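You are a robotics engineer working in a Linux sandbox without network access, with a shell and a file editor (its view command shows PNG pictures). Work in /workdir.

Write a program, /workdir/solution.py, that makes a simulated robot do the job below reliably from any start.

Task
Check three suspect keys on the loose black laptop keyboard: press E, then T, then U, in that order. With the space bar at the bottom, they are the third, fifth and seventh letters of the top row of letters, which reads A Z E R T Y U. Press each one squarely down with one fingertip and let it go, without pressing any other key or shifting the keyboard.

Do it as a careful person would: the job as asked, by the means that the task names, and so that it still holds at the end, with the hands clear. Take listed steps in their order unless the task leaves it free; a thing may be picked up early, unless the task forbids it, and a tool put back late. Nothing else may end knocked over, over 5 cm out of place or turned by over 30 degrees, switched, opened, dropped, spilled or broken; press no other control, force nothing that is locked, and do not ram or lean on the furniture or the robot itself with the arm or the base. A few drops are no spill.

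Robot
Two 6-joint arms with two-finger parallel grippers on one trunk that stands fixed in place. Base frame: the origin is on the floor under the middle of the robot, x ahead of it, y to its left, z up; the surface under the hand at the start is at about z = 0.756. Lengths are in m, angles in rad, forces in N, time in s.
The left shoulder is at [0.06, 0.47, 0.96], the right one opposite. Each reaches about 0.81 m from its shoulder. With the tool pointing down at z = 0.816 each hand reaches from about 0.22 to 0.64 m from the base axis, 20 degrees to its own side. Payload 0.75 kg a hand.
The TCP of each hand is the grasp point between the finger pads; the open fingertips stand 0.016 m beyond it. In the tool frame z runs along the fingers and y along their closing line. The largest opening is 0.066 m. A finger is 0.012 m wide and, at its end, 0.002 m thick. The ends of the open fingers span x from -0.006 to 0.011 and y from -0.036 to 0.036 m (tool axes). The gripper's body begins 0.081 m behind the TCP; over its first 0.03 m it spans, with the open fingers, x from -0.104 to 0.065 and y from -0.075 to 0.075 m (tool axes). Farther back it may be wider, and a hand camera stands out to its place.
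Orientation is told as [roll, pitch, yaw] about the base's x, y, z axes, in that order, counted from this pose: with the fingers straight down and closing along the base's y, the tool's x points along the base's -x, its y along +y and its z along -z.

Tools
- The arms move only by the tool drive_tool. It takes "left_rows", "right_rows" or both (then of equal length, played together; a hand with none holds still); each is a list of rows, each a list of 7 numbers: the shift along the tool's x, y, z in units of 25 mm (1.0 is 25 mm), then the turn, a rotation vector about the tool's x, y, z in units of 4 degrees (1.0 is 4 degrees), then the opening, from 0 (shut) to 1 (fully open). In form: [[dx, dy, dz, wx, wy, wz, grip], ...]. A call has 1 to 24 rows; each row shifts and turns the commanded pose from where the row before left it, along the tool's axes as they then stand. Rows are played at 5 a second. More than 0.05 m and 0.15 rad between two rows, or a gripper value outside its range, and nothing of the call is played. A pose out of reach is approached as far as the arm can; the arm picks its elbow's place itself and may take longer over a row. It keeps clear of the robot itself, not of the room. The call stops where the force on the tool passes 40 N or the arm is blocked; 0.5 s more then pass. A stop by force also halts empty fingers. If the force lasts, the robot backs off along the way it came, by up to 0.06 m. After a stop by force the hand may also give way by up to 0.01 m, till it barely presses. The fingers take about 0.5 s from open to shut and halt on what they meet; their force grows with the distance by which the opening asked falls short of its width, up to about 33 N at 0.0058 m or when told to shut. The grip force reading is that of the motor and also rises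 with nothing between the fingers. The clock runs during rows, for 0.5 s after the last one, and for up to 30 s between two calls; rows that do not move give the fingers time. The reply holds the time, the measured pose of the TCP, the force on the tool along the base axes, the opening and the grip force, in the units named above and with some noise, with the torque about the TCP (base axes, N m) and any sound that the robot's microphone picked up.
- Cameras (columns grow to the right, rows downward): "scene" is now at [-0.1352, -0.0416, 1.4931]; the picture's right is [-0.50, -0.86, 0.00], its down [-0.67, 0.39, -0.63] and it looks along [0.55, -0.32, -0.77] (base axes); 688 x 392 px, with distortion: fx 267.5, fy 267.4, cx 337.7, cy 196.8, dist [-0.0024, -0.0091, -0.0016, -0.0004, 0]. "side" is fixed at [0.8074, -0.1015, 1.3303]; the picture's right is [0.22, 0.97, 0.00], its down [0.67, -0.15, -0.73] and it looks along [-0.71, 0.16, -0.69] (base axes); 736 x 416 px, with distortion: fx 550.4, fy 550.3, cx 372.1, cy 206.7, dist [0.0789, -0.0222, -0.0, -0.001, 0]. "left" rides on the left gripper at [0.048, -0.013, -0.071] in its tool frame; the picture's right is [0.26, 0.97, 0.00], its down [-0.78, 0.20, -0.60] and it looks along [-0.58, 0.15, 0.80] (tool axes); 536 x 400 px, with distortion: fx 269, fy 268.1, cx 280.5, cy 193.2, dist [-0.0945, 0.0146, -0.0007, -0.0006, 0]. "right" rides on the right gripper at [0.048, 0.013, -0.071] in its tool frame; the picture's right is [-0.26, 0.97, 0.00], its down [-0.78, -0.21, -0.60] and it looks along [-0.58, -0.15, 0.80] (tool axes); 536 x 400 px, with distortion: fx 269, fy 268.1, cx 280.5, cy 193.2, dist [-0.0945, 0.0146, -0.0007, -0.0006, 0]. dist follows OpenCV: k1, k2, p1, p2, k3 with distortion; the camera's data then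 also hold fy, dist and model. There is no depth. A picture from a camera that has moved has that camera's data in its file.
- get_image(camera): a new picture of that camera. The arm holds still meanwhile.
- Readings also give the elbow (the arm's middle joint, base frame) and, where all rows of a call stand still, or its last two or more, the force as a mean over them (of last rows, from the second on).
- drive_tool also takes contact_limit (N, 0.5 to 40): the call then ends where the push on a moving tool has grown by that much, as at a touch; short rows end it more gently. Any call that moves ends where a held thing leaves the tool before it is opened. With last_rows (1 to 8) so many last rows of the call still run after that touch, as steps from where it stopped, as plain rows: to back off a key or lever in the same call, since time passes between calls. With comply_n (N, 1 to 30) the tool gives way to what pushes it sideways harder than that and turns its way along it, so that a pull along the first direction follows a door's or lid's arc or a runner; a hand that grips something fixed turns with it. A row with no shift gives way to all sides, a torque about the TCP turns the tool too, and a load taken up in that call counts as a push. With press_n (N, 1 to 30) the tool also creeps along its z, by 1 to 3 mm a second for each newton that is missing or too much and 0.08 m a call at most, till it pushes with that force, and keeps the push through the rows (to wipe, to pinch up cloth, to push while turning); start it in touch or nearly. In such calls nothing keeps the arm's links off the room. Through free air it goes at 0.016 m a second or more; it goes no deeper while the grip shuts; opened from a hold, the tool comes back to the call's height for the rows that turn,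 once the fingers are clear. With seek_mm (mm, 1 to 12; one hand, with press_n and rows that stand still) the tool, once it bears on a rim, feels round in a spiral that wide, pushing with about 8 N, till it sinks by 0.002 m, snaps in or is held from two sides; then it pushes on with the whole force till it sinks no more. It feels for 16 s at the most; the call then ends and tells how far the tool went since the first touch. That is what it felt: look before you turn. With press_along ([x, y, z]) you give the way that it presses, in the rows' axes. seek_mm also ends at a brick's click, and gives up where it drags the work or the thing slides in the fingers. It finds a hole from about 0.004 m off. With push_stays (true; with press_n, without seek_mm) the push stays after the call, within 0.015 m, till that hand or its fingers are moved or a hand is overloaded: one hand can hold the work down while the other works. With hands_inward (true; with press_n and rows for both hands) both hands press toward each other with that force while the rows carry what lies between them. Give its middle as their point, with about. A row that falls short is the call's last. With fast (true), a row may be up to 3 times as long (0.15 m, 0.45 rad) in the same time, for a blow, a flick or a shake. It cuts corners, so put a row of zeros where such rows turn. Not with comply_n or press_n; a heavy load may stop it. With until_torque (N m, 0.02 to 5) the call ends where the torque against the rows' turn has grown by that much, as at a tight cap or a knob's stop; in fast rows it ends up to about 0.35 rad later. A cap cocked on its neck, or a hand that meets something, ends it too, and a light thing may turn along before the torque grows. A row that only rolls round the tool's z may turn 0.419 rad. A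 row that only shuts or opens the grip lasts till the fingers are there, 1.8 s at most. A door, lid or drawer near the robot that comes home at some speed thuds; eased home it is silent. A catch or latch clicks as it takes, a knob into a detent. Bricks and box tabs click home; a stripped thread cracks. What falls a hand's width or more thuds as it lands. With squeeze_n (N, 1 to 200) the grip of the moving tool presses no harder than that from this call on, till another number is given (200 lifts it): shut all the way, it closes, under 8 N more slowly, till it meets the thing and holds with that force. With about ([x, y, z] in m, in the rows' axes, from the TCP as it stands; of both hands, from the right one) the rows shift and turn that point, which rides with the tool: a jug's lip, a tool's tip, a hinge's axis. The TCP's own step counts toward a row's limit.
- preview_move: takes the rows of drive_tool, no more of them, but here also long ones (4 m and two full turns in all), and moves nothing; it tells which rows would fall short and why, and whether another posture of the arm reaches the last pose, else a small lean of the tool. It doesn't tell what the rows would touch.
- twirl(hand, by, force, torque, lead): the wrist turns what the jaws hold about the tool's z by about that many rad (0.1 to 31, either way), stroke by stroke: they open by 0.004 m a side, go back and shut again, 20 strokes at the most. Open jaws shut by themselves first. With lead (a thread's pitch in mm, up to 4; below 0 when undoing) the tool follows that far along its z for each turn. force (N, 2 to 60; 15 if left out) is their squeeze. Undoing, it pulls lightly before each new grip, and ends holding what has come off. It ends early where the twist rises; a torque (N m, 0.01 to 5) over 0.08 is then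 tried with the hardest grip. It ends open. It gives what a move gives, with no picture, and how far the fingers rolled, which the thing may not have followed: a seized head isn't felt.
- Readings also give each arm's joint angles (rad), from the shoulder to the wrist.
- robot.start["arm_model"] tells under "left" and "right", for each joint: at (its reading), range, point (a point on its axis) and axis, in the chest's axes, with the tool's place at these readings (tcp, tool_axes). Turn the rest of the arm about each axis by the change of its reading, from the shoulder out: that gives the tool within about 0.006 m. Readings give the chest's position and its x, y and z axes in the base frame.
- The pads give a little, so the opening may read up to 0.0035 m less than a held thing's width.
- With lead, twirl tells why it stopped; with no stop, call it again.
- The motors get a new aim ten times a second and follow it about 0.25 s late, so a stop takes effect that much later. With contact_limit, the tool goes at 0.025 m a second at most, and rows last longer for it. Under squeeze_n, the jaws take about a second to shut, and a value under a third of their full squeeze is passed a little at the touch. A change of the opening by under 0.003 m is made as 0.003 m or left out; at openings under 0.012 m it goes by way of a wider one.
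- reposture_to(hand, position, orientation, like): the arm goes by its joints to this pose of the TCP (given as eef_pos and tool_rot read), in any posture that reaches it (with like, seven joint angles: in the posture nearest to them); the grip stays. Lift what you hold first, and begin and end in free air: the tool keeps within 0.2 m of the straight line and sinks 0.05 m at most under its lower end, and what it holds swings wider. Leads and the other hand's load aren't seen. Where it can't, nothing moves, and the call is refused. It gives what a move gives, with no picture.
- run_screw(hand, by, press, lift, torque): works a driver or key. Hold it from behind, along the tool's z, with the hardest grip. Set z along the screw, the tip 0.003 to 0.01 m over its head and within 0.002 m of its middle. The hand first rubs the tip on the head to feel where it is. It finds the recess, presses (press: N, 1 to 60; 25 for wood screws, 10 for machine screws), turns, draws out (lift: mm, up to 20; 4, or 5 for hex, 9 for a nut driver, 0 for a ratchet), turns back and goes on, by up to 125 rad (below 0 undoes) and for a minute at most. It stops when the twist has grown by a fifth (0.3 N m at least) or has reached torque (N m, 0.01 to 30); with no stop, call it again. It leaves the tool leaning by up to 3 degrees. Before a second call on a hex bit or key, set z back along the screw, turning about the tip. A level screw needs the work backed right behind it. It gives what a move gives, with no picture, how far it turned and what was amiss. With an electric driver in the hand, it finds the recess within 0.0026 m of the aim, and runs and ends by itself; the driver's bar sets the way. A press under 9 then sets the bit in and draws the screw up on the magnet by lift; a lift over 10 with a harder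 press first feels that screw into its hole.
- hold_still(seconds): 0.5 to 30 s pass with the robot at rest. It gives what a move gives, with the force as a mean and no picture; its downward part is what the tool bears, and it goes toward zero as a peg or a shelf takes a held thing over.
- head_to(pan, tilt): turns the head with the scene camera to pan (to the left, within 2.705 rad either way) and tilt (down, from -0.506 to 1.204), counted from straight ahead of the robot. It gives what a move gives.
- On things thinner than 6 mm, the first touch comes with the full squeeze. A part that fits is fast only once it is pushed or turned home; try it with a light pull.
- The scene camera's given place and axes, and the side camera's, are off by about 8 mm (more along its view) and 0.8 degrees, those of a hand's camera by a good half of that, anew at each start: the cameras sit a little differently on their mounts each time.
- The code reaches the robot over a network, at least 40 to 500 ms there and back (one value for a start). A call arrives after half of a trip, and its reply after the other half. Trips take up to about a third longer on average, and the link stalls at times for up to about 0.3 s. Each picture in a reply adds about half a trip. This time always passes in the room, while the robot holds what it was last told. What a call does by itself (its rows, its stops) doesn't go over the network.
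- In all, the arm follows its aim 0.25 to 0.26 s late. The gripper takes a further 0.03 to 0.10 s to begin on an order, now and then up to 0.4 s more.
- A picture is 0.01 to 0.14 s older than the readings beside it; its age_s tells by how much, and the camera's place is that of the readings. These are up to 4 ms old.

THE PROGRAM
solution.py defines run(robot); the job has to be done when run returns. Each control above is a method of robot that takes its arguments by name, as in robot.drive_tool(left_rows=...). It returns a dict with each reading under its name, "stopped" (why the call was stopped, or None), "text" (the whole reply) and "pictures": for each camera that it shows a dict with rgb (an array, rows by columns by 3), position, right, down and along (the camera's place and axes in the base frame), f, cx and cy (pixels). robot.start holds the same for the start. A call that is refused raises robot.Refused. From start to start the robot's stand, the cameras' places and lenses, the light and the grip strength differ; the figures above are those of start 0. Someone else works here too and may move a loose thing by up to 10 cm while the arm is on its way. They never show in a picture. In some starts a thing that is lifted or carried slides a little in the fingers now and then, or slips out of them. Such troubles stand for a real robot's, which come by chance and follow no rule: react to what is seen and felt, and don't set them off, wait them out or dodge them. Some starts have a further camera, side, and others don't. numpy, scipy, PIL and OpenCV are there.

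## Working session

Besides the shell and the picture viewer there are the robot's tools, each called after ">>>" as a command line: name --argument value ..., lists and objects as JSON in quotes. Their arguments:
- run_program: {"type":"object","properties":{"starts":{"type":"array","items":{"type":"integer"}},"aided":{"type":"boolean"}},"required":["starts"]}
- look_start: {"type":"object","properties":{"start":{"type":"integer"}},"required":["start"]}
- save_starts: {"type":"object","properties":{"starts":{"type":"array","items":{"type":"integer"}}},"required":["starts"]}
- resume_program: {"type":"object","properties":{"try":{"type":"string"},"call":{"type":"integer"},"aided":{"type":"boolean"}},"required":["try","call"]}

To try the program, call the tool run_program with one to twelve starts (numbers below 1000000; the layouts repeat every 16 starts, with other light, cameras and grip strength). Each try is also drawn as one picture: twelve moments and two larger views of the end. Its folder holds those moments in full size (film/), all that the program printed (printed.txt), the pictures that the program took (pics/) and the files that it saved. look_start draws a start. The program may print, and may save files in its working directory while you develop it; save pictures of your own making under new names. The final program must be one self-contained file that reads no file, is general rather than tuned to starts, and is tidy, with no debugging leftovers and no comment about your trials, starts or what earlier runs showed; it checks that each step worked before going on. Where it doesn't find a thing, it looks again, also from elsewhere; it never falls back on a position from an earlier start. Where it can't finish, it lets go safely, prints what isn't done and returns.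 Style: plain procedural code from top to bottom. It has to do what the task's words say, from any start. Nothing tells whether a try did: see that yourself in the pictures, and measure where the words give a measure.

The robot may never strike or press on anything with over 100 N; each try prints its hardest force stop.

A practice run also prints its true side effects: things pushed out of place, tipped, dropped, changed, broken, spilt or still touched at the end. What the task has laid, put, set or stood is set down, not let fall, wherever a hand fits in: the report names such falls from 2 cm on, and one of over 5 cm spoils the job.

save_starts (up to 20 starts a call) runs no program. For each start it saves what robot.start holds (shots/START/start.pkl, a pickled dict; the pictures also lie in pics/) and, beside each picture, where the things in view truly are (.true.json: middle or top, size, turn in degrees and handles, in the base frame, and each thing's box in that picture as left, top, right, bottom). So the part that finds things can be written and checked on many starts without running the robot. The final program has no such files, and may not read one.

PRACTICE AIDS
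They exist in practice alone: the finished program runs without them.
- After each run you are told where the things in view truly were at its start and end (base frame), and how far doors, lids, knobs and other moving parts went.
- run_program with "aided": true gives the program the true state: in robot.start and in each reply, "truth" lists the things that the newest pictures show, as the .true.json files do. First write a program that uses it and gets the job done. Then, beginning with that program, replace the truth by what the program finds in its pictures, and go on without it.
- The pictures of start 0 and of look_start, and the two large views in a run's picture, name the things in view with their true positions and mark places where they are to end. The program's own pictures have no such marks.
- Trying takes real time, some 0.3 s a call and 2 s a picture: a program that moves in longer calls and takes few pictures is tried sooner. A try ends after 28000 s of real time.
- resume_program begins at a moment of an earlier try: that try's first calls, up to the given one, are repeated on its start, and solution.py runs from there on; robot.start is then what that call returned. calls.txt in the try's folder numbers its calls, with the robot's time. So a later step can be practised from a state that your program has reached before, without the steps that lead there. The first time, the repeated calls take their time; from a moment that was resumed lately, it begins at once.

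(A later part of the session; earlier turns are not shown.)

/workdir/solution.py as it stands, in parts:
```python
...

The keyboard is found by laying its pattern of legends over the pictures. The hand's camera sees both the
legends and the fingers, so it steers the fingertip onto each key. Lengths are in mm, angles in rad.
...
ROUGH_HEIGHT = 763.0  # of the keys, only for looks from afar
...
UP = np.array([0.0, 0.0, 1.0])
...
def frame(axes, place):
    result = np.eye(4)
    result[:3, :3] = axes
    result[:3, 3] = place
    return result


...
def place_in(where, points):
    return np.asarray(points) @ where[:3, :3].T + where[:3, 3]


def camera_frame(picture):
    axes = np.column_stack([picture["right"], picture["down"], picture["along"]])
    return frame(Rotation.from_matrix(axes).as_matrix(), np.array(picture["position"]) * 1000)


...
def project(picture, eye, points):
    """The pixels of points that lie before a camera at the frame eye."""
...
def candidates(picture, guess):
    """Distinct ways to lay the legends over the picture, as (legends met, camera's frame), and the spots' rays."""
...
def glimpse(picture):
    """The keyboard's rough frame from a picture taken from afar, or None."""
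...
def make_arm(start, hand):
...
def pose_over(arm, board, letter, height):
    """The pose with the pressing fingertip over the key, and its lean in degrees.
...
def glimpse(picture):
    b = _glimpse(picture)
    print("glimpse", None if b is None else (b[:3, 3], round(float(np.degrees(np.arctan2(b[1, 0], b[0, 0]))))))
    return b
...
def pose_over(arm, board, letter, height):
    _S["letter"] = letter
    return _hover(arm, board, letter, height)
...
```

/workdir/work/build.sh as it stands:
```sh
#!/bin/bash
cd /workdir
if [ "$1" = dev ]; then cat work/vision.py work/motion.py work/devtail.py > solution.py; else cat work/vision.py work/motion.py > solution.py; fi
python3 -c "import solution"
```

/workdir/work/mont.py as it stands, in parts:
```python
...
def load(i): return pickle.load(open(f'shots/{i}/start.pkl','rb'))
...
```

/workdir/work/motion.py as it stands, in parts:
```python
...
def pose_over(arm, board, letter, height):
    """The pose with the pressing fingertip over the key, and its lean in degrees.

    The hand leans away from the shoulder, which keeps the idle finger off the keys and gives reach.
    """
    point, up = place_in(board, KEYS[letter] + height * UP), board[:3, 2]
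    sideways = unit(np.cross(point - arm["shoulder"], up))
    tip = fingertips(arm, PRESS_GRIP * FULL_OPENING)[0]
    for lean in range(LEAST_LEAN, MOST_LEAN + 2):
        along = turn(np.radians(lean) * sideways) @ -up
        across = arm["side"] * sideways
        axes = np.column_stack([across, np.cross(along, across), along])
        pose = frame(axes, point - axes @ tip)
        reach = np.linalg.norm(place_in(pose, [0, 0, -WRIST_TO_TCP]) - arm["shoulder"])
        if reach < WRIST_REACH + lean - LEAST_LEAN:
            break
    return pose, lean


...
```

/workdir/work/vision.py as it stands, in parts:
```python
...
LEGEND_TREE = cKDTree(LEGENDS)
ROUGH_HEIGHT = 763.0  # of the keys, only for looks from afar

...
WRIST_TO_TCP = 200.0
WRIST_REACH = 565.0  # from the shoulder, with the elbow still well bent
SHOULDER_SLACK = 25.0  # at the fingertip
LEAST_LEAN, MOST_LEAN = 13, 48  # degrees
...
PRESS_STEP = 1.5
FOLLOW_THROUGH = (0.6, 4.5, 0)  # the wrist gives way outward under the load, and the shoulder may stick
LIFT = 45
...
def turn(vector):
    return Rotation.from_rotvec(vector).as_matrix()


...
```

>>> run_program --starts '[14,5]' --aided true

```text
start 14: the program ran to its end; ended at 52 s after 28 calls; force stops 0; side effects: none; picture: runs/012_start14/film.png
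truly, at the start (base frame, m): e key middle [0.495, 0.022, 0.772], slid to -0.0 (shut 0.0, open 0.002); t key middle [0.495, -0.015, 0.772], slid to -0.0 (shut 0.0, open 0.002); u key middle [0.496, -0.052, 0.772], slid to -0.0 (shut 0.0, open 0.002); bottom row twelfth key middle [0.442, -0.201, 0.772], slid to -0.0 (shut 0.0, open 0.002); bottom row eleventh key middle [0.441, -0.173, 0.772], slid to -0.0 (shut 0.0, open 0.002); bottom row thirteenth key middle [0.442, -0.229, 0.772], slid to -0.0 (shut 0.0, open 0.002); bottom row tenth key middle [0.441, -0.155, 0.772], slid to -0.0 (shut 0.0, open 0.002); lower row fourteenth key middle [0.46, -0.192, 0.772], slid to -0.0 (shut 0.0, open 0.002); lower row fifteenth key middle [0.461, -0.21, 0.772], slid to -0.0 (shut 0.0, open 0.002); bottom row ninth key middle [0.441, -0.136, 0.772], slid to -0.0 (shut 0.0, open 0.002); lower row seventeenth key middle [0.452, -0.247, 0.772], slid to -0.0 (shut 0.0, open 0.002); lower row sixteenth key middle [0.461, -0.229, 0.772], slid to -0.0 (shut 0.0, open 0.002); lower row thirteenth key middle [0.46, -0.157, 0.772], slid to -0.0 (shut 0.0, open 0.002); bottom row eighth key middle [0.44, -0.118, 0.772], slid to -0.0 (shut 0.0, open 0.002); home row fourteenth key middle [0.479, -0.191, 0.772], slid to -0.0 (shut 0.0, open 0.002); home row fifteenth key middle [0.48, -0.21, 0.772], slid to -0.0 (shut 0.0, open 0.002)
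truly, at the end (base frame, m): e key middle [0.495, 0.022, 0.772], slid to -0.0 (shut 0.0, open 0.002); t key middle [0.495, -0.015, 0.772], slid to -0.0 (shut 0.0, open 0.002); u key middle [0.496, -0.052, 0.772], slid to -0.0 (shut 0.0, open 0.002); lower row seventeenth key middle [0.452, -0.247, 0.772], slid to -0.0 (shut 0.0, open 0.002); bottom row thirteenth key middle [0.442, -0.229, 0.772], slid to -0.0 (shut 0.0, open 0.002); lower row sixteenth key middle [0.461, -0.229, 0.772], slid to -0.0 (shut 0.0, open 0.002); bottom row twelfth key middle [0.442, -0.201, 0.772], slid to -0.0 (shut 0.0, open 0.002); lower row fifteenth key middle [0.461, -0.21, 0.772], slid to -0.0 (shut 0.0, open 0.002); home row sixteenth key middle [0.48, -0.228, 0.772], slid to -0.0 (shut 0.0, open 0.002); upper row eighteenth key middle [0.49, -0.247, 0.772], slid to -0.0 (shut 0.0, open 0.002); bottom row eleventh key middle [0.441, -0.173, 0.772], slid to -0.0 (shut 0.0, open 0.002); lower row fourteenth key middle [0.46, -0.192, 0.772], slid to -0.0 (shut 0.0, open 0.002); home row fifteenth key middle [0.48, -0.21, 0.772], slid to -0.0 (shut 0.0, open 0.002); upper row seventeenth key middle [0.499, -0.228, 0.772], slid to -0.0 (shut 0.0, open 0.002); bottom row tenth key middle [0.441, -0.155, 0.772], slid to -0.0 (shut 0.0, open 0.002); home row fourteenth key middle [0.479, -0.191, 0.772], slid to -0.0 (shut 0.0, open 0.002)
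truly, parts that move: e key slides from 0 (shut) to 2 (open) mm: -0 at the start, -0 to -0 on the way, -0 at the end; t key slides from 0 (shut) to 2 (open) mm: -0 at the start, -0 to -0 on the way, -0 at the end; u key slides from 0 (shut) to 2 (open) mm: -0 at the start, -0 to -0 on the way, -0 at the end; bottom row twelfth key slides from 0 (shut) to 2 (open) mm: -0 at the start, -0 to -0 on the way, -0 at the end; bottom row eleventh key slides from 0 (shut) to 2 (open) mm: -0 at the start, -0 to -0 on the way, -0 at the end; bottom row thirteenth key slides from 0 (shut) to 2 (open) mm: -0 at the start, -0 to -0 on the way, -0 at the end; bottom row tenth key slides from 0 (shut) to 2 (open) mm: -0 at the start, -0 to -0 on the way, -0 at the end; lower row fourteenth key slides from 0 (shut) to 2 (open) mm: -0 at the start, -0 to -0 on the way, -0 at the end
HACK glimpse 1 [511.0  21.0]
HACK glimpse 2 [492.0  29.0]
HACK glimpse 3 [481.0   6.0]
HACK glimpse 4 [490.0  40.0]
HACK glimpse 5 [511.0  21.0]
HACK glimpse 6 [492.0  29.0]
HACK glimpse 7 [512.0  23.0]
HACK glimpse 8 [514.0  26.0]
HACK glimpse 9 [507.0  21.0]
HACK glimpse 10 [515.0  29.0]
HACK glimpse 11 [502.0  22.0]
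HACK glimpse 12 [487.0   4.0]
HACK glimpse 13 None
HACK glimpse 14 None
HACK glimpse 15 [496.0  37.0]
HACK glimpse 16 None
HACK glimpse 17 None
Not done: E, T, U, because the keyboard was not found
heard None Fmax 20 clock 51.5 calls 29

start 5: the program ran to its end; ended at 49 s after 27 calls; force stops 0; side effects: none; picture: runs/012_start5/film.png
truly, at the start (base frame, m): e key middle [0.509, 0.668, 0.767], slid to -0.0 (shut 0.0, open 0.002); t key middle [0.538, 0.644, 0.767], slid to -0.0 (shut 0.0, open 0.002); u key middle [0.566, 0.621, 0.767], slid to -0.0 (shut 0.0, open 0.002); space key middle [0.51, 0.594, 0.767], slid to -0.0 (shut 0.0, open 0.002); bottom row fourth key middle [0.469, 0.628, 0.767], slid to -0.0 (shut 0.0, open 0.002); bottom row third key middle [0.454, 0.64, 0.767], slid to -0.0 (shut 0.0, open 0.002); bottom row sixth key middle [0.551, 0.559, 0.767], slid to -0.0 (shut 0.0, open 0.002); bottom row second key middle [0.44, 0.652, 0.767], slid to -0.0 (shut 0.0, open 0.002); bottom row seventh key middle [0.566, 0.548, 0.767], slid to -0.0 (shut 0.0, open 0.002); bottom row first key middle [0.424, 0.665, 0.767], slid to -0.0 (shut 0.0, open 0.002); v key middle [0.51, 0.618, 0.767], slid to -0.0 (shut 0.0, open 0.002); c key middle [0.496, 0.63, 0.767], slid to -0.0 (shut 0.0, open 0.002); b key middle [0.524, 0.606, 0.767], slid to -0.0 (shut 0.0, open 0.002); bottom row eighth key middle [0.58, 0.536, 0.767], slid to -0.0 (shut 0.0, open 0.002); x key middle [0.481, 0.642, 0.767], slid to -0.0 (shut 0.0, open 0.002); n key middle [0.539, 0.595, 0.767], slid to -0.0 (shut 0.0, open 0.002)
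truly, at the end (base frame, m): e key middle [0.509, 0.668, 0.767], slid to -0.0 (shut 0.0, open 0.002); t key middle [0.538, 0.644, 0.767], slid to -0.0 (shut 0.0, open 0.002); u key middle [0.566, 0.621, 0.767], slid to -0.0 (shut 0.0, open 0.002); space key middle [0.51, 0.594, 0.767], slid to -0.0 (shut 0.0, open 0.002); bottom row sixth key middle [0.551, 0.559, 0.767], slid to -0.0 (shut 0.0, open 0.002); bottom row fourth key middle [0.469, 0.628, 0.767], slid to -0.0 (shut 0.0, open 0.002); bottom row seventh key middle [0.566, 0.548, 0.767], slid to -0.0 (shut 0.0, open 0.002); bottom row third key middle [0.454, 0.64, 0.767], slid to -0.0 (shut 0.0, open 0.002); bottom row eighth key middle [0.58, 0.536, 0.767], slid to -0.0 (shut 0.0, open 0.002); bottom row second key middle [0.44, 0.652, 0.767], slid to -0.0 (shut 0.0, open 0.002); bottom row ninth key middle [0.594, 0.524, 0.767], slid to -0.0 (shut 0.0, open 0.002); b key middle [0.524, 0.606, 0.767], slid to -0.0 (shut 0.0, open 0.002); n key middle [0.539, 0.595, 0.767], slid to -0.0 (shut 0.0, open 0.002); v key middle [0.51, 0.618, 0.767], slid to -0.0 (shut 0.0, open 0.002); lower row ninth key middle [0.553, 0.583, 0.767], slid to -0.0 (shut 0.0, open 0.002); bottom row first key middle [0.424, 0.665, 0.767], slid to -0.0 (shut 0.0, open 0.002)
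truly, parts that move: e key slides from 0 (shut) to 2 (open) mm: -0 at the start, -0 to -0 on the way, -0 at the end; t key slides from 0 (shut) to 2 (open) mm: -0 at the start, -0 to -0 on the way, -0 at the end; u key slides from 0 (shut) to 2 (open) mm: -0 at the start, -0 to -0 on the way, -0 at the end; space key slides from 0 (shut) to 2 (open) mm: -0 at the start, -0 to -0 on the way, -0 at the end; bottom row fourth key slides from 0 (shut) to 2 (open) mm: -0 at the start, -0 to -0 on the way, -0 at the end; bottom row third key slides from 0 (shut) to 2 (open) mm: -0 at the start, -0 to -0 on the way, -0 at the end; bottom row sixth key slides from 0 (shut) to 2 (open) mm: -0 at the start, -0 to -0 on the way, -0 at the end; bottom row second key slides from 0 (shut) to 2 (open) mm: -0 at the start, -0 to -0 on the way, -0 at the end
HACK glimpse 1 [523.0 677.0]
HACK glimpse 2 [513.0 668.0]
HACK glimpse 3 [512.0 664.0]
HACK glimpse 4 None
HACK glimpse 5 [522.0 677.0]
HACK glimpse 6 [513.0 668.0]
HACK glimpse 7 [524.0 676.0]
HACK glimpse 8 [523.0 676.0]
HACK glimpse 9 None
HACK glimpse 10 [517.0 674.0]
HACK glimpse 11 None
HACK glimpse 12 None
HACK glimpse 13 [513.0 667.0]
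HACK glimpse 14 [512.0 667.0]
HACK glimpse 15 None
HACK glimpse 16 None
HACK glimpse 17 None
Not done: E, T, U, because the keyboard was not found
heard None Fmax 18 clock 49.1 calls 28
```

```bash
cd /workdir && work/build.sh dev && printf '\nWRIST_REACH = 500.0\n' >> solution.py && python3 -c "import solution"
```

```text
(no output)
```

>>> run_program --starts '[14,12]' --aided true

```text
start 14: the program ran to its end; ended at 93 s after 73 calls; force stops 0; side effects: none; picture: runs/013_start14/film.png
truly, at the start (base frame, m): e key middle [0.495, 0.022, 0.772], slid to -0.0 (shut 0.0, open 0.002); t key middle [0.495, -0.015, 0.772], slid to -0.0 (shut 0.0, open 0.002); u key middle [0.496, -0.052, 0.772], slid to -0.0 (shut 0.0, open 0.002); bottom row twelfth key middle [0.442, -0.201, 0.772], slid to -0.0 (shut 0.0, open 0.002); bottom row eleventh key middle [0.441, -0.173, 0.772], slid to -0.0 (shut 0.0, open 0.002); bottom row thirteenth key middle [0.442, -0.229, 0.772], slid to -0.0 (shut 0.0, open 0.002); bottom row tenth key middle [0.441, -0.155, 0.772], slid to -0.0 (shut 0.0, open 0.002); lower row fourteenth key middle [0.46, -0.192, 0.772], slid to -0.0 (shut 0.0, open 0.002); lower row fifteenth key middle [0.461, -0.21, 0.772], slid to -0.0 (shut 0.0, open 0.002); bottom row ninth key middle [0.441, -0.136, 0.772], slid to -0.0 (shut 0.0, open 0.002); lower row seventeenth key middle [0.452, -0.247, 0.772], slid to -0.0 (shut 0.0, open 0.002); lower row sixteenth key middle [0.461, -0.229, 0.772], slid to -0.0 (shut 0.0, open 0.002); lower row thirteenth key middle [0.46, -0.157, 0.772], slid to -0.0 (shut 0.0, open 0.002); bottom row eighth key middle [0.44, -0.118, 0.772], slid to -0.0 (shut 0.0, open 0.002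); home row fourteenth key middle [0.479, -0.191, 0.772], slid to -0.0 (shut 0.0, open 0.002); home row fifteenth key middle [0.48, -0.21, 0.772], slid to -0.0 (shut 0.0, open 0.002)
truly, at the end (base frame, m): e key middle [0.495, 0.022, 0.772], slid to -0.0 (shut 0.0, open 0.002); t key middle [0.495, -0.015, 0.772], slid to -0.0 (shut 0.0, open 0.002); u key middle [0.496, -0.052, 0.772], slid to -0.0 (shut 0.0, open 0.002); lower row seventeenth key middle [0.452, -0.247, 0.772], slid to -0.0 (shut 0.0, open 0.002); bottom row thirteenth key middle [0.442, -0.229, 0.772], slid to -0.0 (shut 0.0, open 0.002); lower row sixteenth key middle [0.461, -0.229, 0.772], slid to -0.0 (shut 0.0, open 0.002); bottom row twelfth key middle [0.442, -0.201, 0.772], slid to -0.0 (shut 0.0, open 0.002); lower row fifteenth key middle [0.461, -0.21, 0.772], slid to -0.0 (shut 0.0, open 0.002); home row sixteenth key middle [0.48, -0.228, 0.772], slid to -0.0 (shut 0.0, open 0.002); upper row eighteenth key middle [0.49, -0.247, 0.772], slid to -0.0 (shut 0.0, open 0.002); bottom row eleventh key middle [0.441, -0.173, 0.772], slid to -0.0 (shut 0.0, open 0.002); lower row fourteenth key middle [0.46, -0.192, 0.772], slid to -0.0 (shut 0.0, open 0.002); home row fifteenth key middle [0.48, -0.21, 0.772], slid to -0.0 (shut 0.0, open 0.002); bottom row tenth key middle [0.441, -0.155, 0.772], slid to -0.0 (shut 0.0, open 0.002); upper row seventeenth key middle [0.499, -0.228, 0.772], slid to -0.0 (shut 0.0, open 0.002); home row fourteenth key middle [0.479, -0.191, 0.772], slid to -0.0 (shut 0.0, open 0.002)
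truly, parts that move: e key slides from 0 (shut) to 2 (open) mm: -0 at the start, -0 to 1.6 on the way, -0 at the end; t key slides from 0 (shut) to 2 (open) mm: -0 at the start, -0 to 1.6 on the way, -0 at the end; u key slides from 0 (shut) to 2 (open) mm: -0 at the start, -0 to 1.6 on the way, -0 at the end; bottom row twelfth key slides from 0 (shut) to 2 (open) mm: -0 at the start, -0 to -0 on the way, -0 at the end; bottom row eleventh key slides from 0 (shut) to 2 (open) mm: -0 at the start, -0 to -0 on the way, -0 at the end; bottom row thirteenth key slides from 0 (shut) to 2 (open) mm: -0 at the start, -0 to -0 on the way, -0 at the end; bottom row tenth key slides from 0 (shut) to 2 (open) mm: -0 at the start, -0 to -0 on the way, -0 at the end; lower row fourteenth key slides from 0 (shut) to 2 (open) mm: -0 at the start, -0 to -0 on the way, -0 at the end
try E left down tip [-0.6 -0.8 -0.5] lean 34
try T left down tip [ 0.9 -0.8 -0.4] lean 41
try U right down tip [-0.4  0.8 -0.8] lean 31
heard ['click', 'click', 'click'] Fmax 24 clock 92.7 calls 74

start 12: the program ran to its end; ended at 94 s after 76 calls; force stops 0; side effects: none; picture: runs/013_start12/film.png
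truly, at the start (base frame, m): e key middle [0.49, 0.033, 0.77], slid to -0.0 (shut 0.0, open 0.002); t key middle [0.49, -0.004, 0.77], slid to -0.0 (shut 0.0, open 0.002); u key middle [0.491, -0.041, 0.77], slid to -0.0 (shut 0.0, open 0.002); bottom row eleventh key middle [0.436, -0.162, 0.77], slid to -0.0 (shut 0.0, open 0.002); bottom row twelfth key middle [0.436, -0.19, 0.77], slid to -0.0 (shut 0.0, open 0.002); bottom row tenth key middle [0.436, -0.144, 0.77], slid to -0.0 (shut 0.0, open 0.002); bottom row ninth key middle [0.435, -0.125, 0.77], slid to -0.0 (shut 0.0, open 0.002); bottom row thirteenth key middle [0.437, -0.218, 0.77], slid to -0.0 (shut 0.0, open 0.002); lower row fourteenth key middle [0.455, -0.181, 0.77], slid to -0.0 (shut 0.0, open 0.002); lower row thirteenth key middle [0.455, -0.146, 0.77], slid to -0.0 (shut 0.0, open 0.002); lower row fifteenth key middle [0.455, -0.199, 0.77], slid to -0.0 (shut 0.0, open 0.002); bottom row eighth key middle [0.435, -0.107, 0.77], slid to -0.0 (shut 0.0, open 0.002); lower row sixteenth key middle [0.456, -0.218, 0.77], slid to -0.0 (shut 0.0, open 0.002); lower row seventeenth key middle [0.446, -0.237, 0.77], slid to -0.0 (shut 0.0, open 0.002); home row fourteenth key middle [0.474, -0.18, 0.77], slid to -0.0 (shut 0.0, open 0.002); lower row twelfth key middle [0.454, -0.111, 0.77], slid to -0.0 (shut 0.0, open 0.002)
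truly, at the end (base frame, m): e key middle [0.489, 0.033, 0.77], slid to -0.0 (shut 0.0, open 0.002); t key middle [0.49, -0.004, 0.77], slid to -0.0 (shut 0.0, open 0.002); u key middle [0.49, -0.041, 0.77], slid to -0.0 (shut 0.0, open 0.002); lower row seventeenth key middle [0.446, -0.237, 0.77], slid to -0.0 (shut 0.0, open 0.002); bottom row thirteenth key middle [0.436, -0.218, 0.77], slid to -0.0 (shut 0.0, open 0.002); lower row sixteenth key middle [0.455, -0.218, 0.77], slid to -0.0 (shut 0.0, open 0.002); bottom row twelfth key middle [0.436, -0.19, 0.77], slid to -0.0 (shut 0.0, open 0.002); lower row fifteenth key middle [0.455, -0.199, 0.77], slid to -0.0 (shut 0.0, open 0.002); upper row eighteenth key middle [0.484, -0.236, 0.77], slid to -0.0 (shut 0.0, open 0.002); home row sixteenth key middle [0.474, -0.218, 0.77], slid to -0.0 (shut 0.0, open 0.002); lower row fourteenth key middle [0.455, -0.181, 0.77], slid to -0.0 (shut 0.0, open 0.002); bottom row eleventh key middle [0.435, -0.163, 0.77], slid to -0.0 (shut 0.0, open 0.002); home row fifteenth key middle [0.474, -0.199, 0.77], slid to -0.0 (shut 0.0, open 0.002); upper row seventeenth key middle [0.493, -0.217, 0.77], slid to -0.0 (shut 0.0, open 0.002); home row fourteenth key middle [0.474, -0.18, 0.77], slid to -0.0 (shut 0.0, open 0.002); bottom row tenth key middle [0.435, -0.144, 0.77], slid to -0.0 (shut 0.0, open 0.002)
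truly, parts that move: e key slides from 0 (shut) to 2 (open) mm: -0 at the start, -0 to 1.6 on the way, -0 at the end; t key slides from 0 (shut) to 2 (open) mm: -0 at the start, -0 to 1.6 on the way, -0 at the end; u key slides from 0 (shut) to 2 (open) mm: -0 at the start, -0 to 1.6 on the way, -0 at the end; bottom row eleventh key slides from 0 (shut) to 2 (open) mm: -0 at the start, -0 to -0 on the way, -0 at the end; bottom row twelfth key slides from 0 (shut) to 2 (open) mm: -0 at the start, -0 to -0 on the way, -0 at the end; bottom row tenth key slides from 0 (shut) to 2 (open) mm: -0 at the start, -0 to -0 on the way, -0 at the end; bottom row ninth key slides from 0 (shut) to 2 (open) mm: -0 at the start, -0 to -0 on the way, -0 at the end; bottom row thirteenth key slides from 0 (shut) to 2 (open) mm: -0 at the start, -0 to -0 on the way, -0 at the end
try E left down tip [-0.7 -0.2 -1.3] lean 34
try T left down tip [ 0.5  0.4 -1.7] lean 38
try U right down tip [ 0.8 -0.5 -1.3] lean 31
heard ['click', 'click', 'click'] Fmax 21 clock 93.9 calls 77
```

```bash
cd /workdir && work/build.sh && cat > work/clutter.py <<'E'
import sys,pickle; sys.path.insert(0,'.')
from solution import *
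ims=[]
for i in range(16):
    s=pickle.load(open(f'shots/{100+i}/start.pkl','rb')); p=s['pictures']['scene']; cam=camera_frame(p)
    f,_=candidates(p,frame(cam[:3,:3],cam[:3,3]-ROUGH_HEIGHT*UP)); eye=f[0][1]
    x,y=np.meshgrid(np.arange(-260,220,1.1),np.arange(330,-110,-1.1))
    px=project(p,eye,np.stack([x,y,0*x-5],-1)).astype(np.float32)
    im=cv2.remap((255*(p['rgb'][...,::-1]/255.)**.7).astype(np.uint8),px,None,cv2.INTER_CUBIC)
    to=lambda q:(int((q[0]+260)/1.1),int((330-q[1])/1.1))
    board=glimpse(p); arms=[make_arm(s,h) for h in ('left','right')]
    for letter in 'E':
        pose=np.linalg.inv(board)@pose_over(arms[0],board,letter,0)[0]
        box=place_in(pose,[[-104,-75,-81],[65,-75,-81],[65,75,-81],[-104,75,-81]])
        cv2.polylines(im,[np.array([to(q) for q in box])],True,(0,0,255),1)
    cv2.circle(im,to((0,0)),3,(0,255,0),-1); cv2.putText(im,str((100+i)%16),(4,18),0,.6,(0,255,255),2); ims.append(im)
cv2.imwrite('work/d.png',np.vstack([np.hstack(ims[i:i+4]) for i in range(0,16,4)]))
E
python3 work/clutter.py
```

```text
(no output)
```

View /workdir/work/d.png

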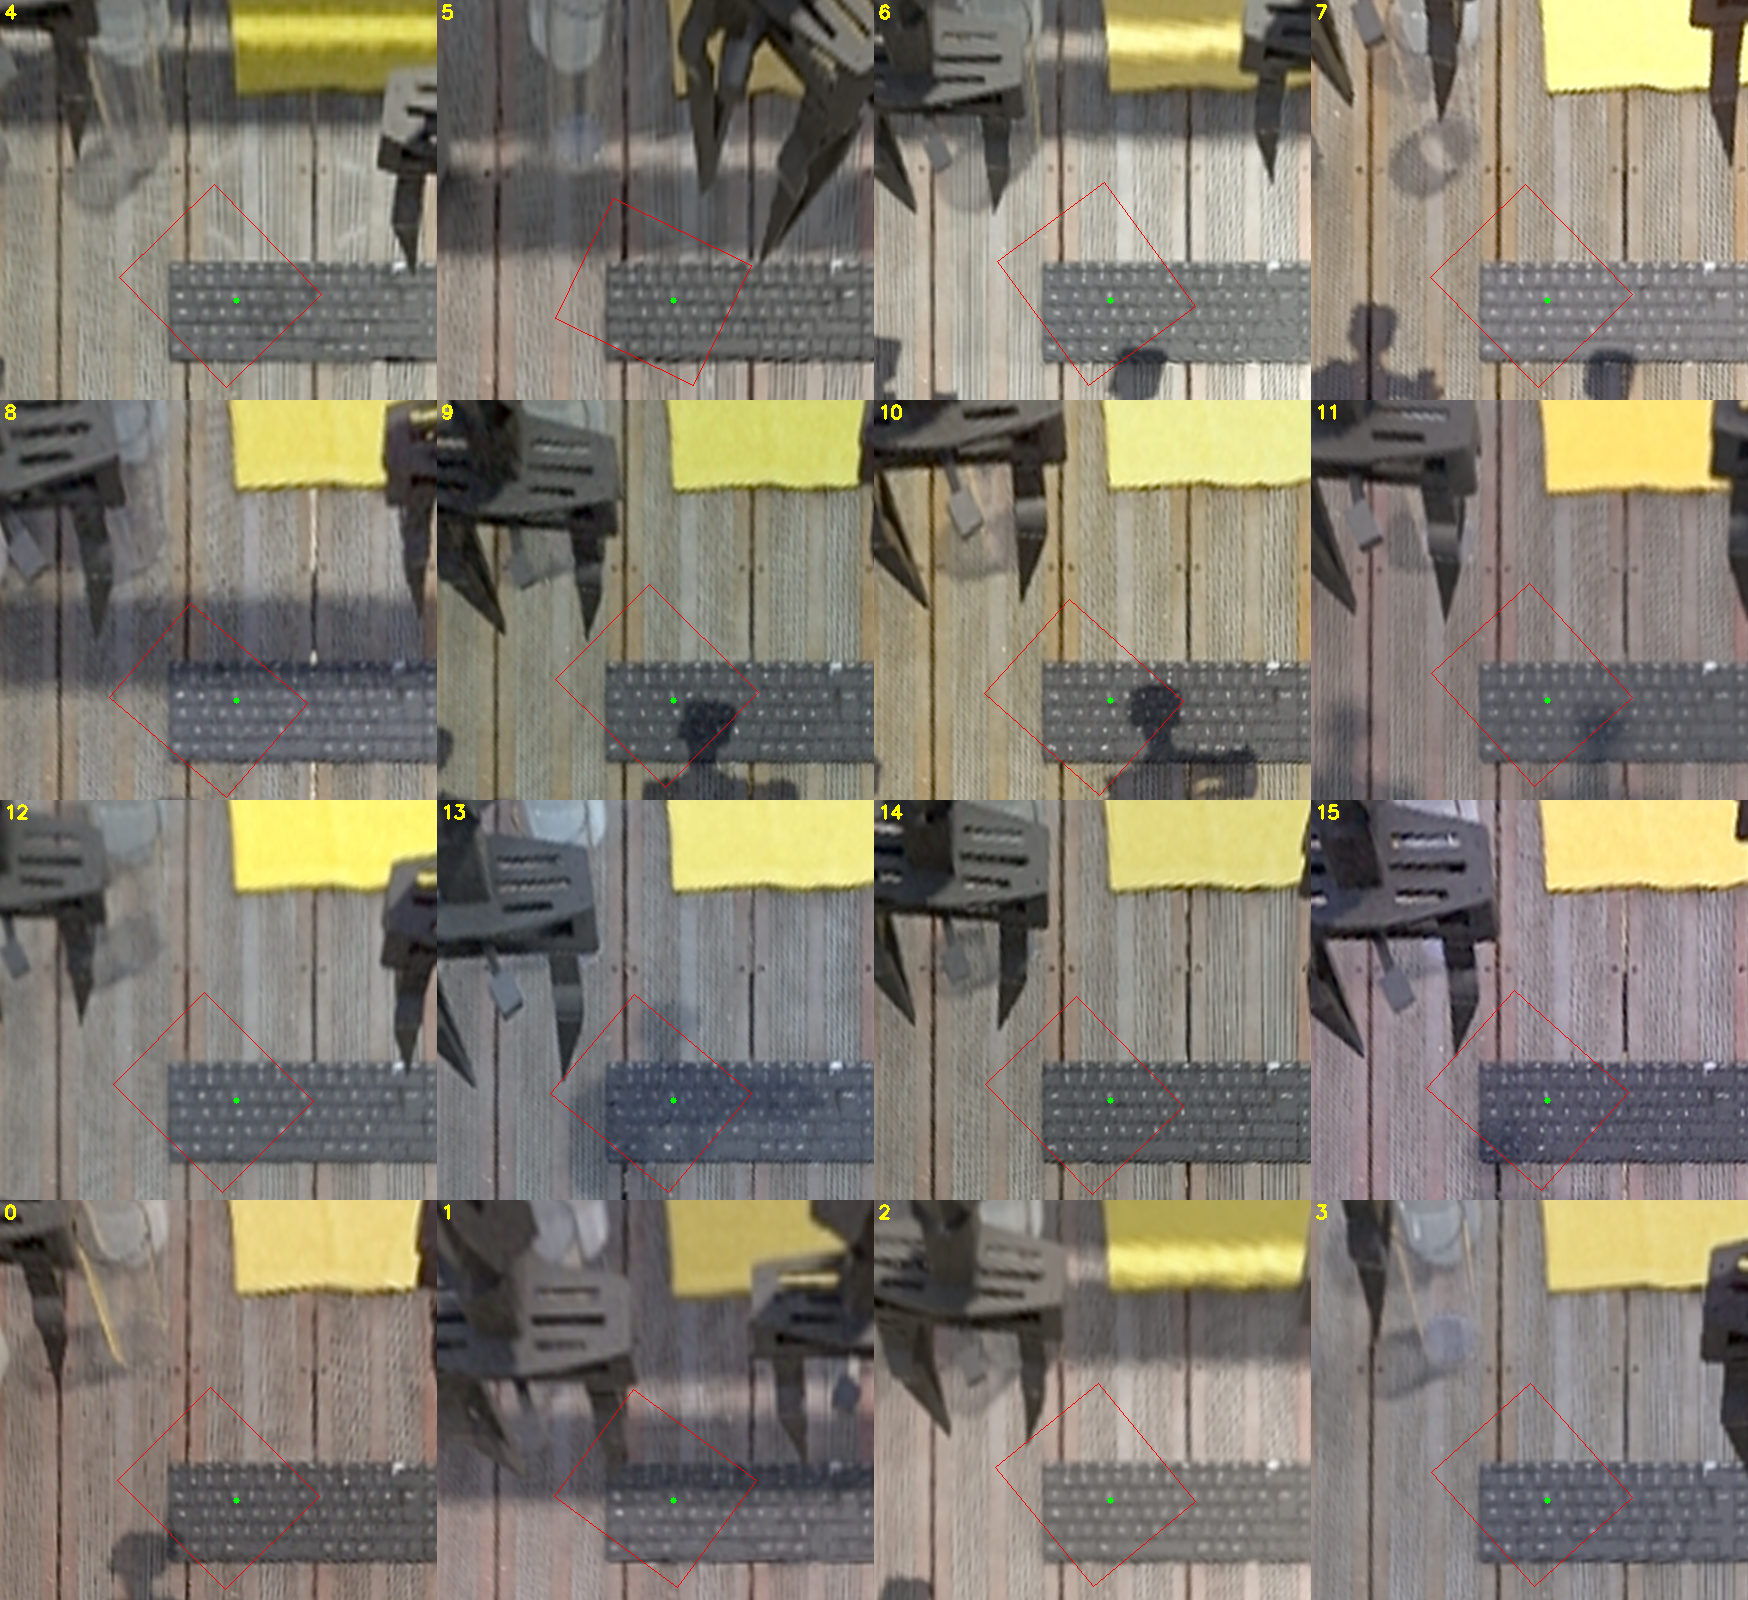

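```bash
cd /workdir && python3 - <<'E'
v=open('work/vision.py').read()
v=v.replace('WRIST_REACH = 565.0  # from the shoulder, with the elbow still well bent','WRIST_REACH = 570.0  # from the shoulder; with a straighter elbow, friction reads as a large force')
v=v.replace('ROUGH_HEIGHT = 763.0  # of the keys, only for looks from afar','ROUGH_HEIGHT = 756.0 + 7.0  # table plus keyboard, only for looks from afar; the hand measures the true height')
v=v.replace('FOLLOW_THROUGH = (0.6, 4.5, 0)  # the wrist gives way outward under the load, and the shoulder may stick','FOLLOW_THROUGH = (0.6, 4.5, 0)  # in, as the wrist yields outward under load; down, to free a sticking shoulder')
open('work/vision.py','w').write(v)
s=open('work/motion.py').read()
s=s.replace('''        reach = np.linalg.norm(place_in(pose, [0, 0, -WRIST_TO_TCP]) - arm["shoulder"])
        if reach < WRIST_REACH + lean - LEAST_LEAN:
''','''        if np.linalg.norm(place_in(pose, [0, 0, -WRIST_TO_TCP]) - arm["shoulder"]) < WRIST_REACH:
''')
open('work/motion.py','w').write(s)
E
work/build.sh && python3 -m pyflakes solution.py 2>&1 | head; awk '{ if (length($0)>120) print FILENAME": "FNR": "length($0) }' solution.py; wc -l solution.py; python3 - <<'E'
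import re
s=open('/workdir/solution.py').read()
for n in set(re.findall(r'\b[A-Z][A-Z_]{2,}\b',s))|set(re.findall(r'^def (\w+)',s,re.M)):
    if len(re.findall(r'\b'+n+r'\b',s))<2: print('once:',n)
print([l for l in s.splitlines() if 'print(' in l or 'open(' in l or 'import' in l])
import sys,pickle; sys.path.insert(0,'/workdir')
from solution import *
st=pickle.load(open('/workdir/shots/14/start.pkl','rb')); arms=[make_arm(st,h) for h in ('left','right')]
for x,y in ((495,22),(595,22),(595,37),(585,-20),(325,108),(425,208),(468,-93)):
    b=frame(turn([0,0,-np.pi/2]),[x,y,770]); print(x,y,[[pose_over(a,b,l,0)[1] for a in arms] for l in 'ETU'])
E
sed -n 1,55p solution.py; md5sum solution.py
```

```text
python3.13: No module named pyflakes
590 solution.py
once: QSDFGHJKLM
once: run
once: AZERTYUIOP
once: INTER_LINEAR
once: ETU
once: MORPH_ELLIPSE
once: WXCVBN
once: AZERTY
once: INTER_CUBIC
once: FONT_HERSHEY_SIMPLEX
once: MORPH_TOPHAT
['import cv2', 'import numpy as np', 'from scipy.spatial import cKDTree', 'from scipy.spatial.transform import Rotation', '            print(f"{letter} pressed and let go")', '        print(f"Not done: {\', \'.join(to_do)}, because {trouble}")', '            print(f"Not done: taking the {arm[\'hand\']} hand clear, because {trouble}")']
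495 22 [[21, 30], [28, 22], [36, 15]]
595 22 [[42, 49], [49, 44], [49, 36]]
595 37 [[39, 49], [47, 47], [49, 39]]
585 -20 [[49, 40], [49, 33], [49, 26]]
325 108 [[13, 24], [13, 15], [13, 13]]
425 208 [[13, 49], [13, 49], [13, 45]]
468 -93 [[41, 13], [49, 13], [49, 13]]
"""Presses the E, T and U keys of a loose AZERTY keyboard with one fingertip.

The keyboard is found by laying its pattern of legends over the pictures. The hand's camera sees both the
legends and the fingers, so it steers the fingertip onto each key. Lengths are in mm, angles in rad.
"""
import cv2
import numpy as np
from scipy.spatial import cKDTree
from scipy.spatial.transform import Rotation

SUSPECT_KEYS = "ETU"

# The keyboard's frame: origin on top of the E key, x along its row, y away from the space bar.
PITCH = 18.56
ROW = 18.85
LETTER_ROWS = (("AZERTYUIOP", -2.0, 0), ("QSDFGHJKLM", -1.75, -1), ("WXCVBN", -1.25, -2))
KEYS = {letter: np.array([(first + i) * PITCH, row * ROW, 0.0])
        for letters, first, row in LETTER_ROWS for i, letter in enumerate(letters)}
# The other legends, as (place along the row in key pitches, row).
OTHER_LEGENDS = (
    [(x, 0) for x in (-3.25, 8, 9, 10.4)] + [(x, -1) for x in (-3.13, 8.25, 9.25)]
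    + [(x, -2) for x in (-3.37, -2.25, 9.63, 14.5)]
    + [(x, -3) for x in (-3.4, -2.28, -1.28, -0.28, 5.5, 6.5, 7.5, 8.5, 9.5, 10.5, 12, 13.5)]
    + [(x, row) for x in (11.5, 12.5, 13.5) for row in (-2, -1, 0, 1)]
    + [(4.75 + i, -1.86) for i in range(4)] + [(-3.5, 1.05)]
    + [(-2.5 + i, 1 + half) for i in range(12) for half in (-0.14, 0.14)]
    + [(-3.5 + i, 1.73) for i in range(19)])
LEGEND_OFFSET = np.array([-1.2, 1.3])
LEGENDS = np.vstack([[key[:2] for key in KEYS.values()],
                     np.array(OTHER_LEGENDS) * [PITCH, ROW]]) + LEGEND_OFFSET
LEGEND_TREE = cKDTree(LEGENDS)
ROUGH_HEIGHT = 756.0 + 7.0  # table plus keyboard, only for looks from afar; the hand measures the true height

# The fingers, in the tool's frame.
TIP_DEPTH, TIP_NEAR, TIP_FAR, TIP_THICKNESS = 16.0, 8.7, -1.2, 2.0
OUTER_EDGE = np.array([0.2, 0.435, -1.0])
FAR_EDGE = np.array([-0.354, 0.098, -1.0])
FULL_OPENING = 66.0

# The arms.
UP = np.array([0.0, 0.0, 1.0])
TOOL_DOWN = np.diag([-1.0, 1.0, -1.0])
WRIST_TO_TCP = 200.0
WRIST_REACH = 570.0  # from the shoulder; with a straighter elbow, friction reads as a large force
SHOULDER_SLACK = 25.0  # at the fingertip
LEAST_LEAN, MOST_LEAN = 13, 48  # degrees
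CLEAR_HEIGHT = ROUGH_HEIGHT + 150

# The way down to a key; heights are those of the fingertip over it.
PRESS_GRIP = 0.6
SURVEY = ((160, 50, 1.0), (125, 30, 0.3), (90, 10, PRESS_GRIP))  # height, shift to the camera's side, grip
HOVER = 60
STAGES = (35, 17, 8, 8, 8)
PRESS_STEP = 1.5
FOLLOW_THROUGH = (0.6, 4.5, 0)  # in, as the wrist yields outward under load; down, to free a sticking shoulder
134bb943f554afe0987000aad7216cf6  solution.py
```

```bash
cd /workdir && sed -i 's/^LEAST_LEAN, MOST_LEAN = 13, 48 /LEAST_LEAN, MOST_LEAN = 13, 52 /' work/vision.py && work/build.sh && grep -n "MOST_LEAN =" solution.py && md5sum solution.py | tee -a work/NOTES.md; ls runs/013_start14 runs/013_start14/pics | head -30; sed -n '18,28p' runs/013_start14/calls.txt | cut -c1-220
```

```text
46:LEAST_LEAN, MOST_LEAN = 13, 52  # degrees
7701eb9549e4005187ba132fbad42dbc  solution.py
runs/013_start14:
calls.txt
film
film.png
log.pkl
pics
printed.txt
solution.py
trace.txt

runs/013_start14/pics:
000_left.json
000_left.png
000_right.json
000_right.png
000_scene.json
000_scene.png
000_side.json
000_side.png
004_left.json
004_left.png
006_left.json
006_left.png
008_left.json
008_left.png
012_left.json
012_left.png
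015_left.json
015_left.png
019_left.json
18 23.2 s drive_tool
19 24.2 s drive_tool
20 25.1 s drive_tool
21 26.0 s drive_tool
22 26.2 s get_image
23 28.1 s drive_tool
24 29.8 s drive_tool
25 31.7 s drive_tool
26 33.4 s drive_tool
27 33.6 s get_image
28 35.6 s drive_tool
```

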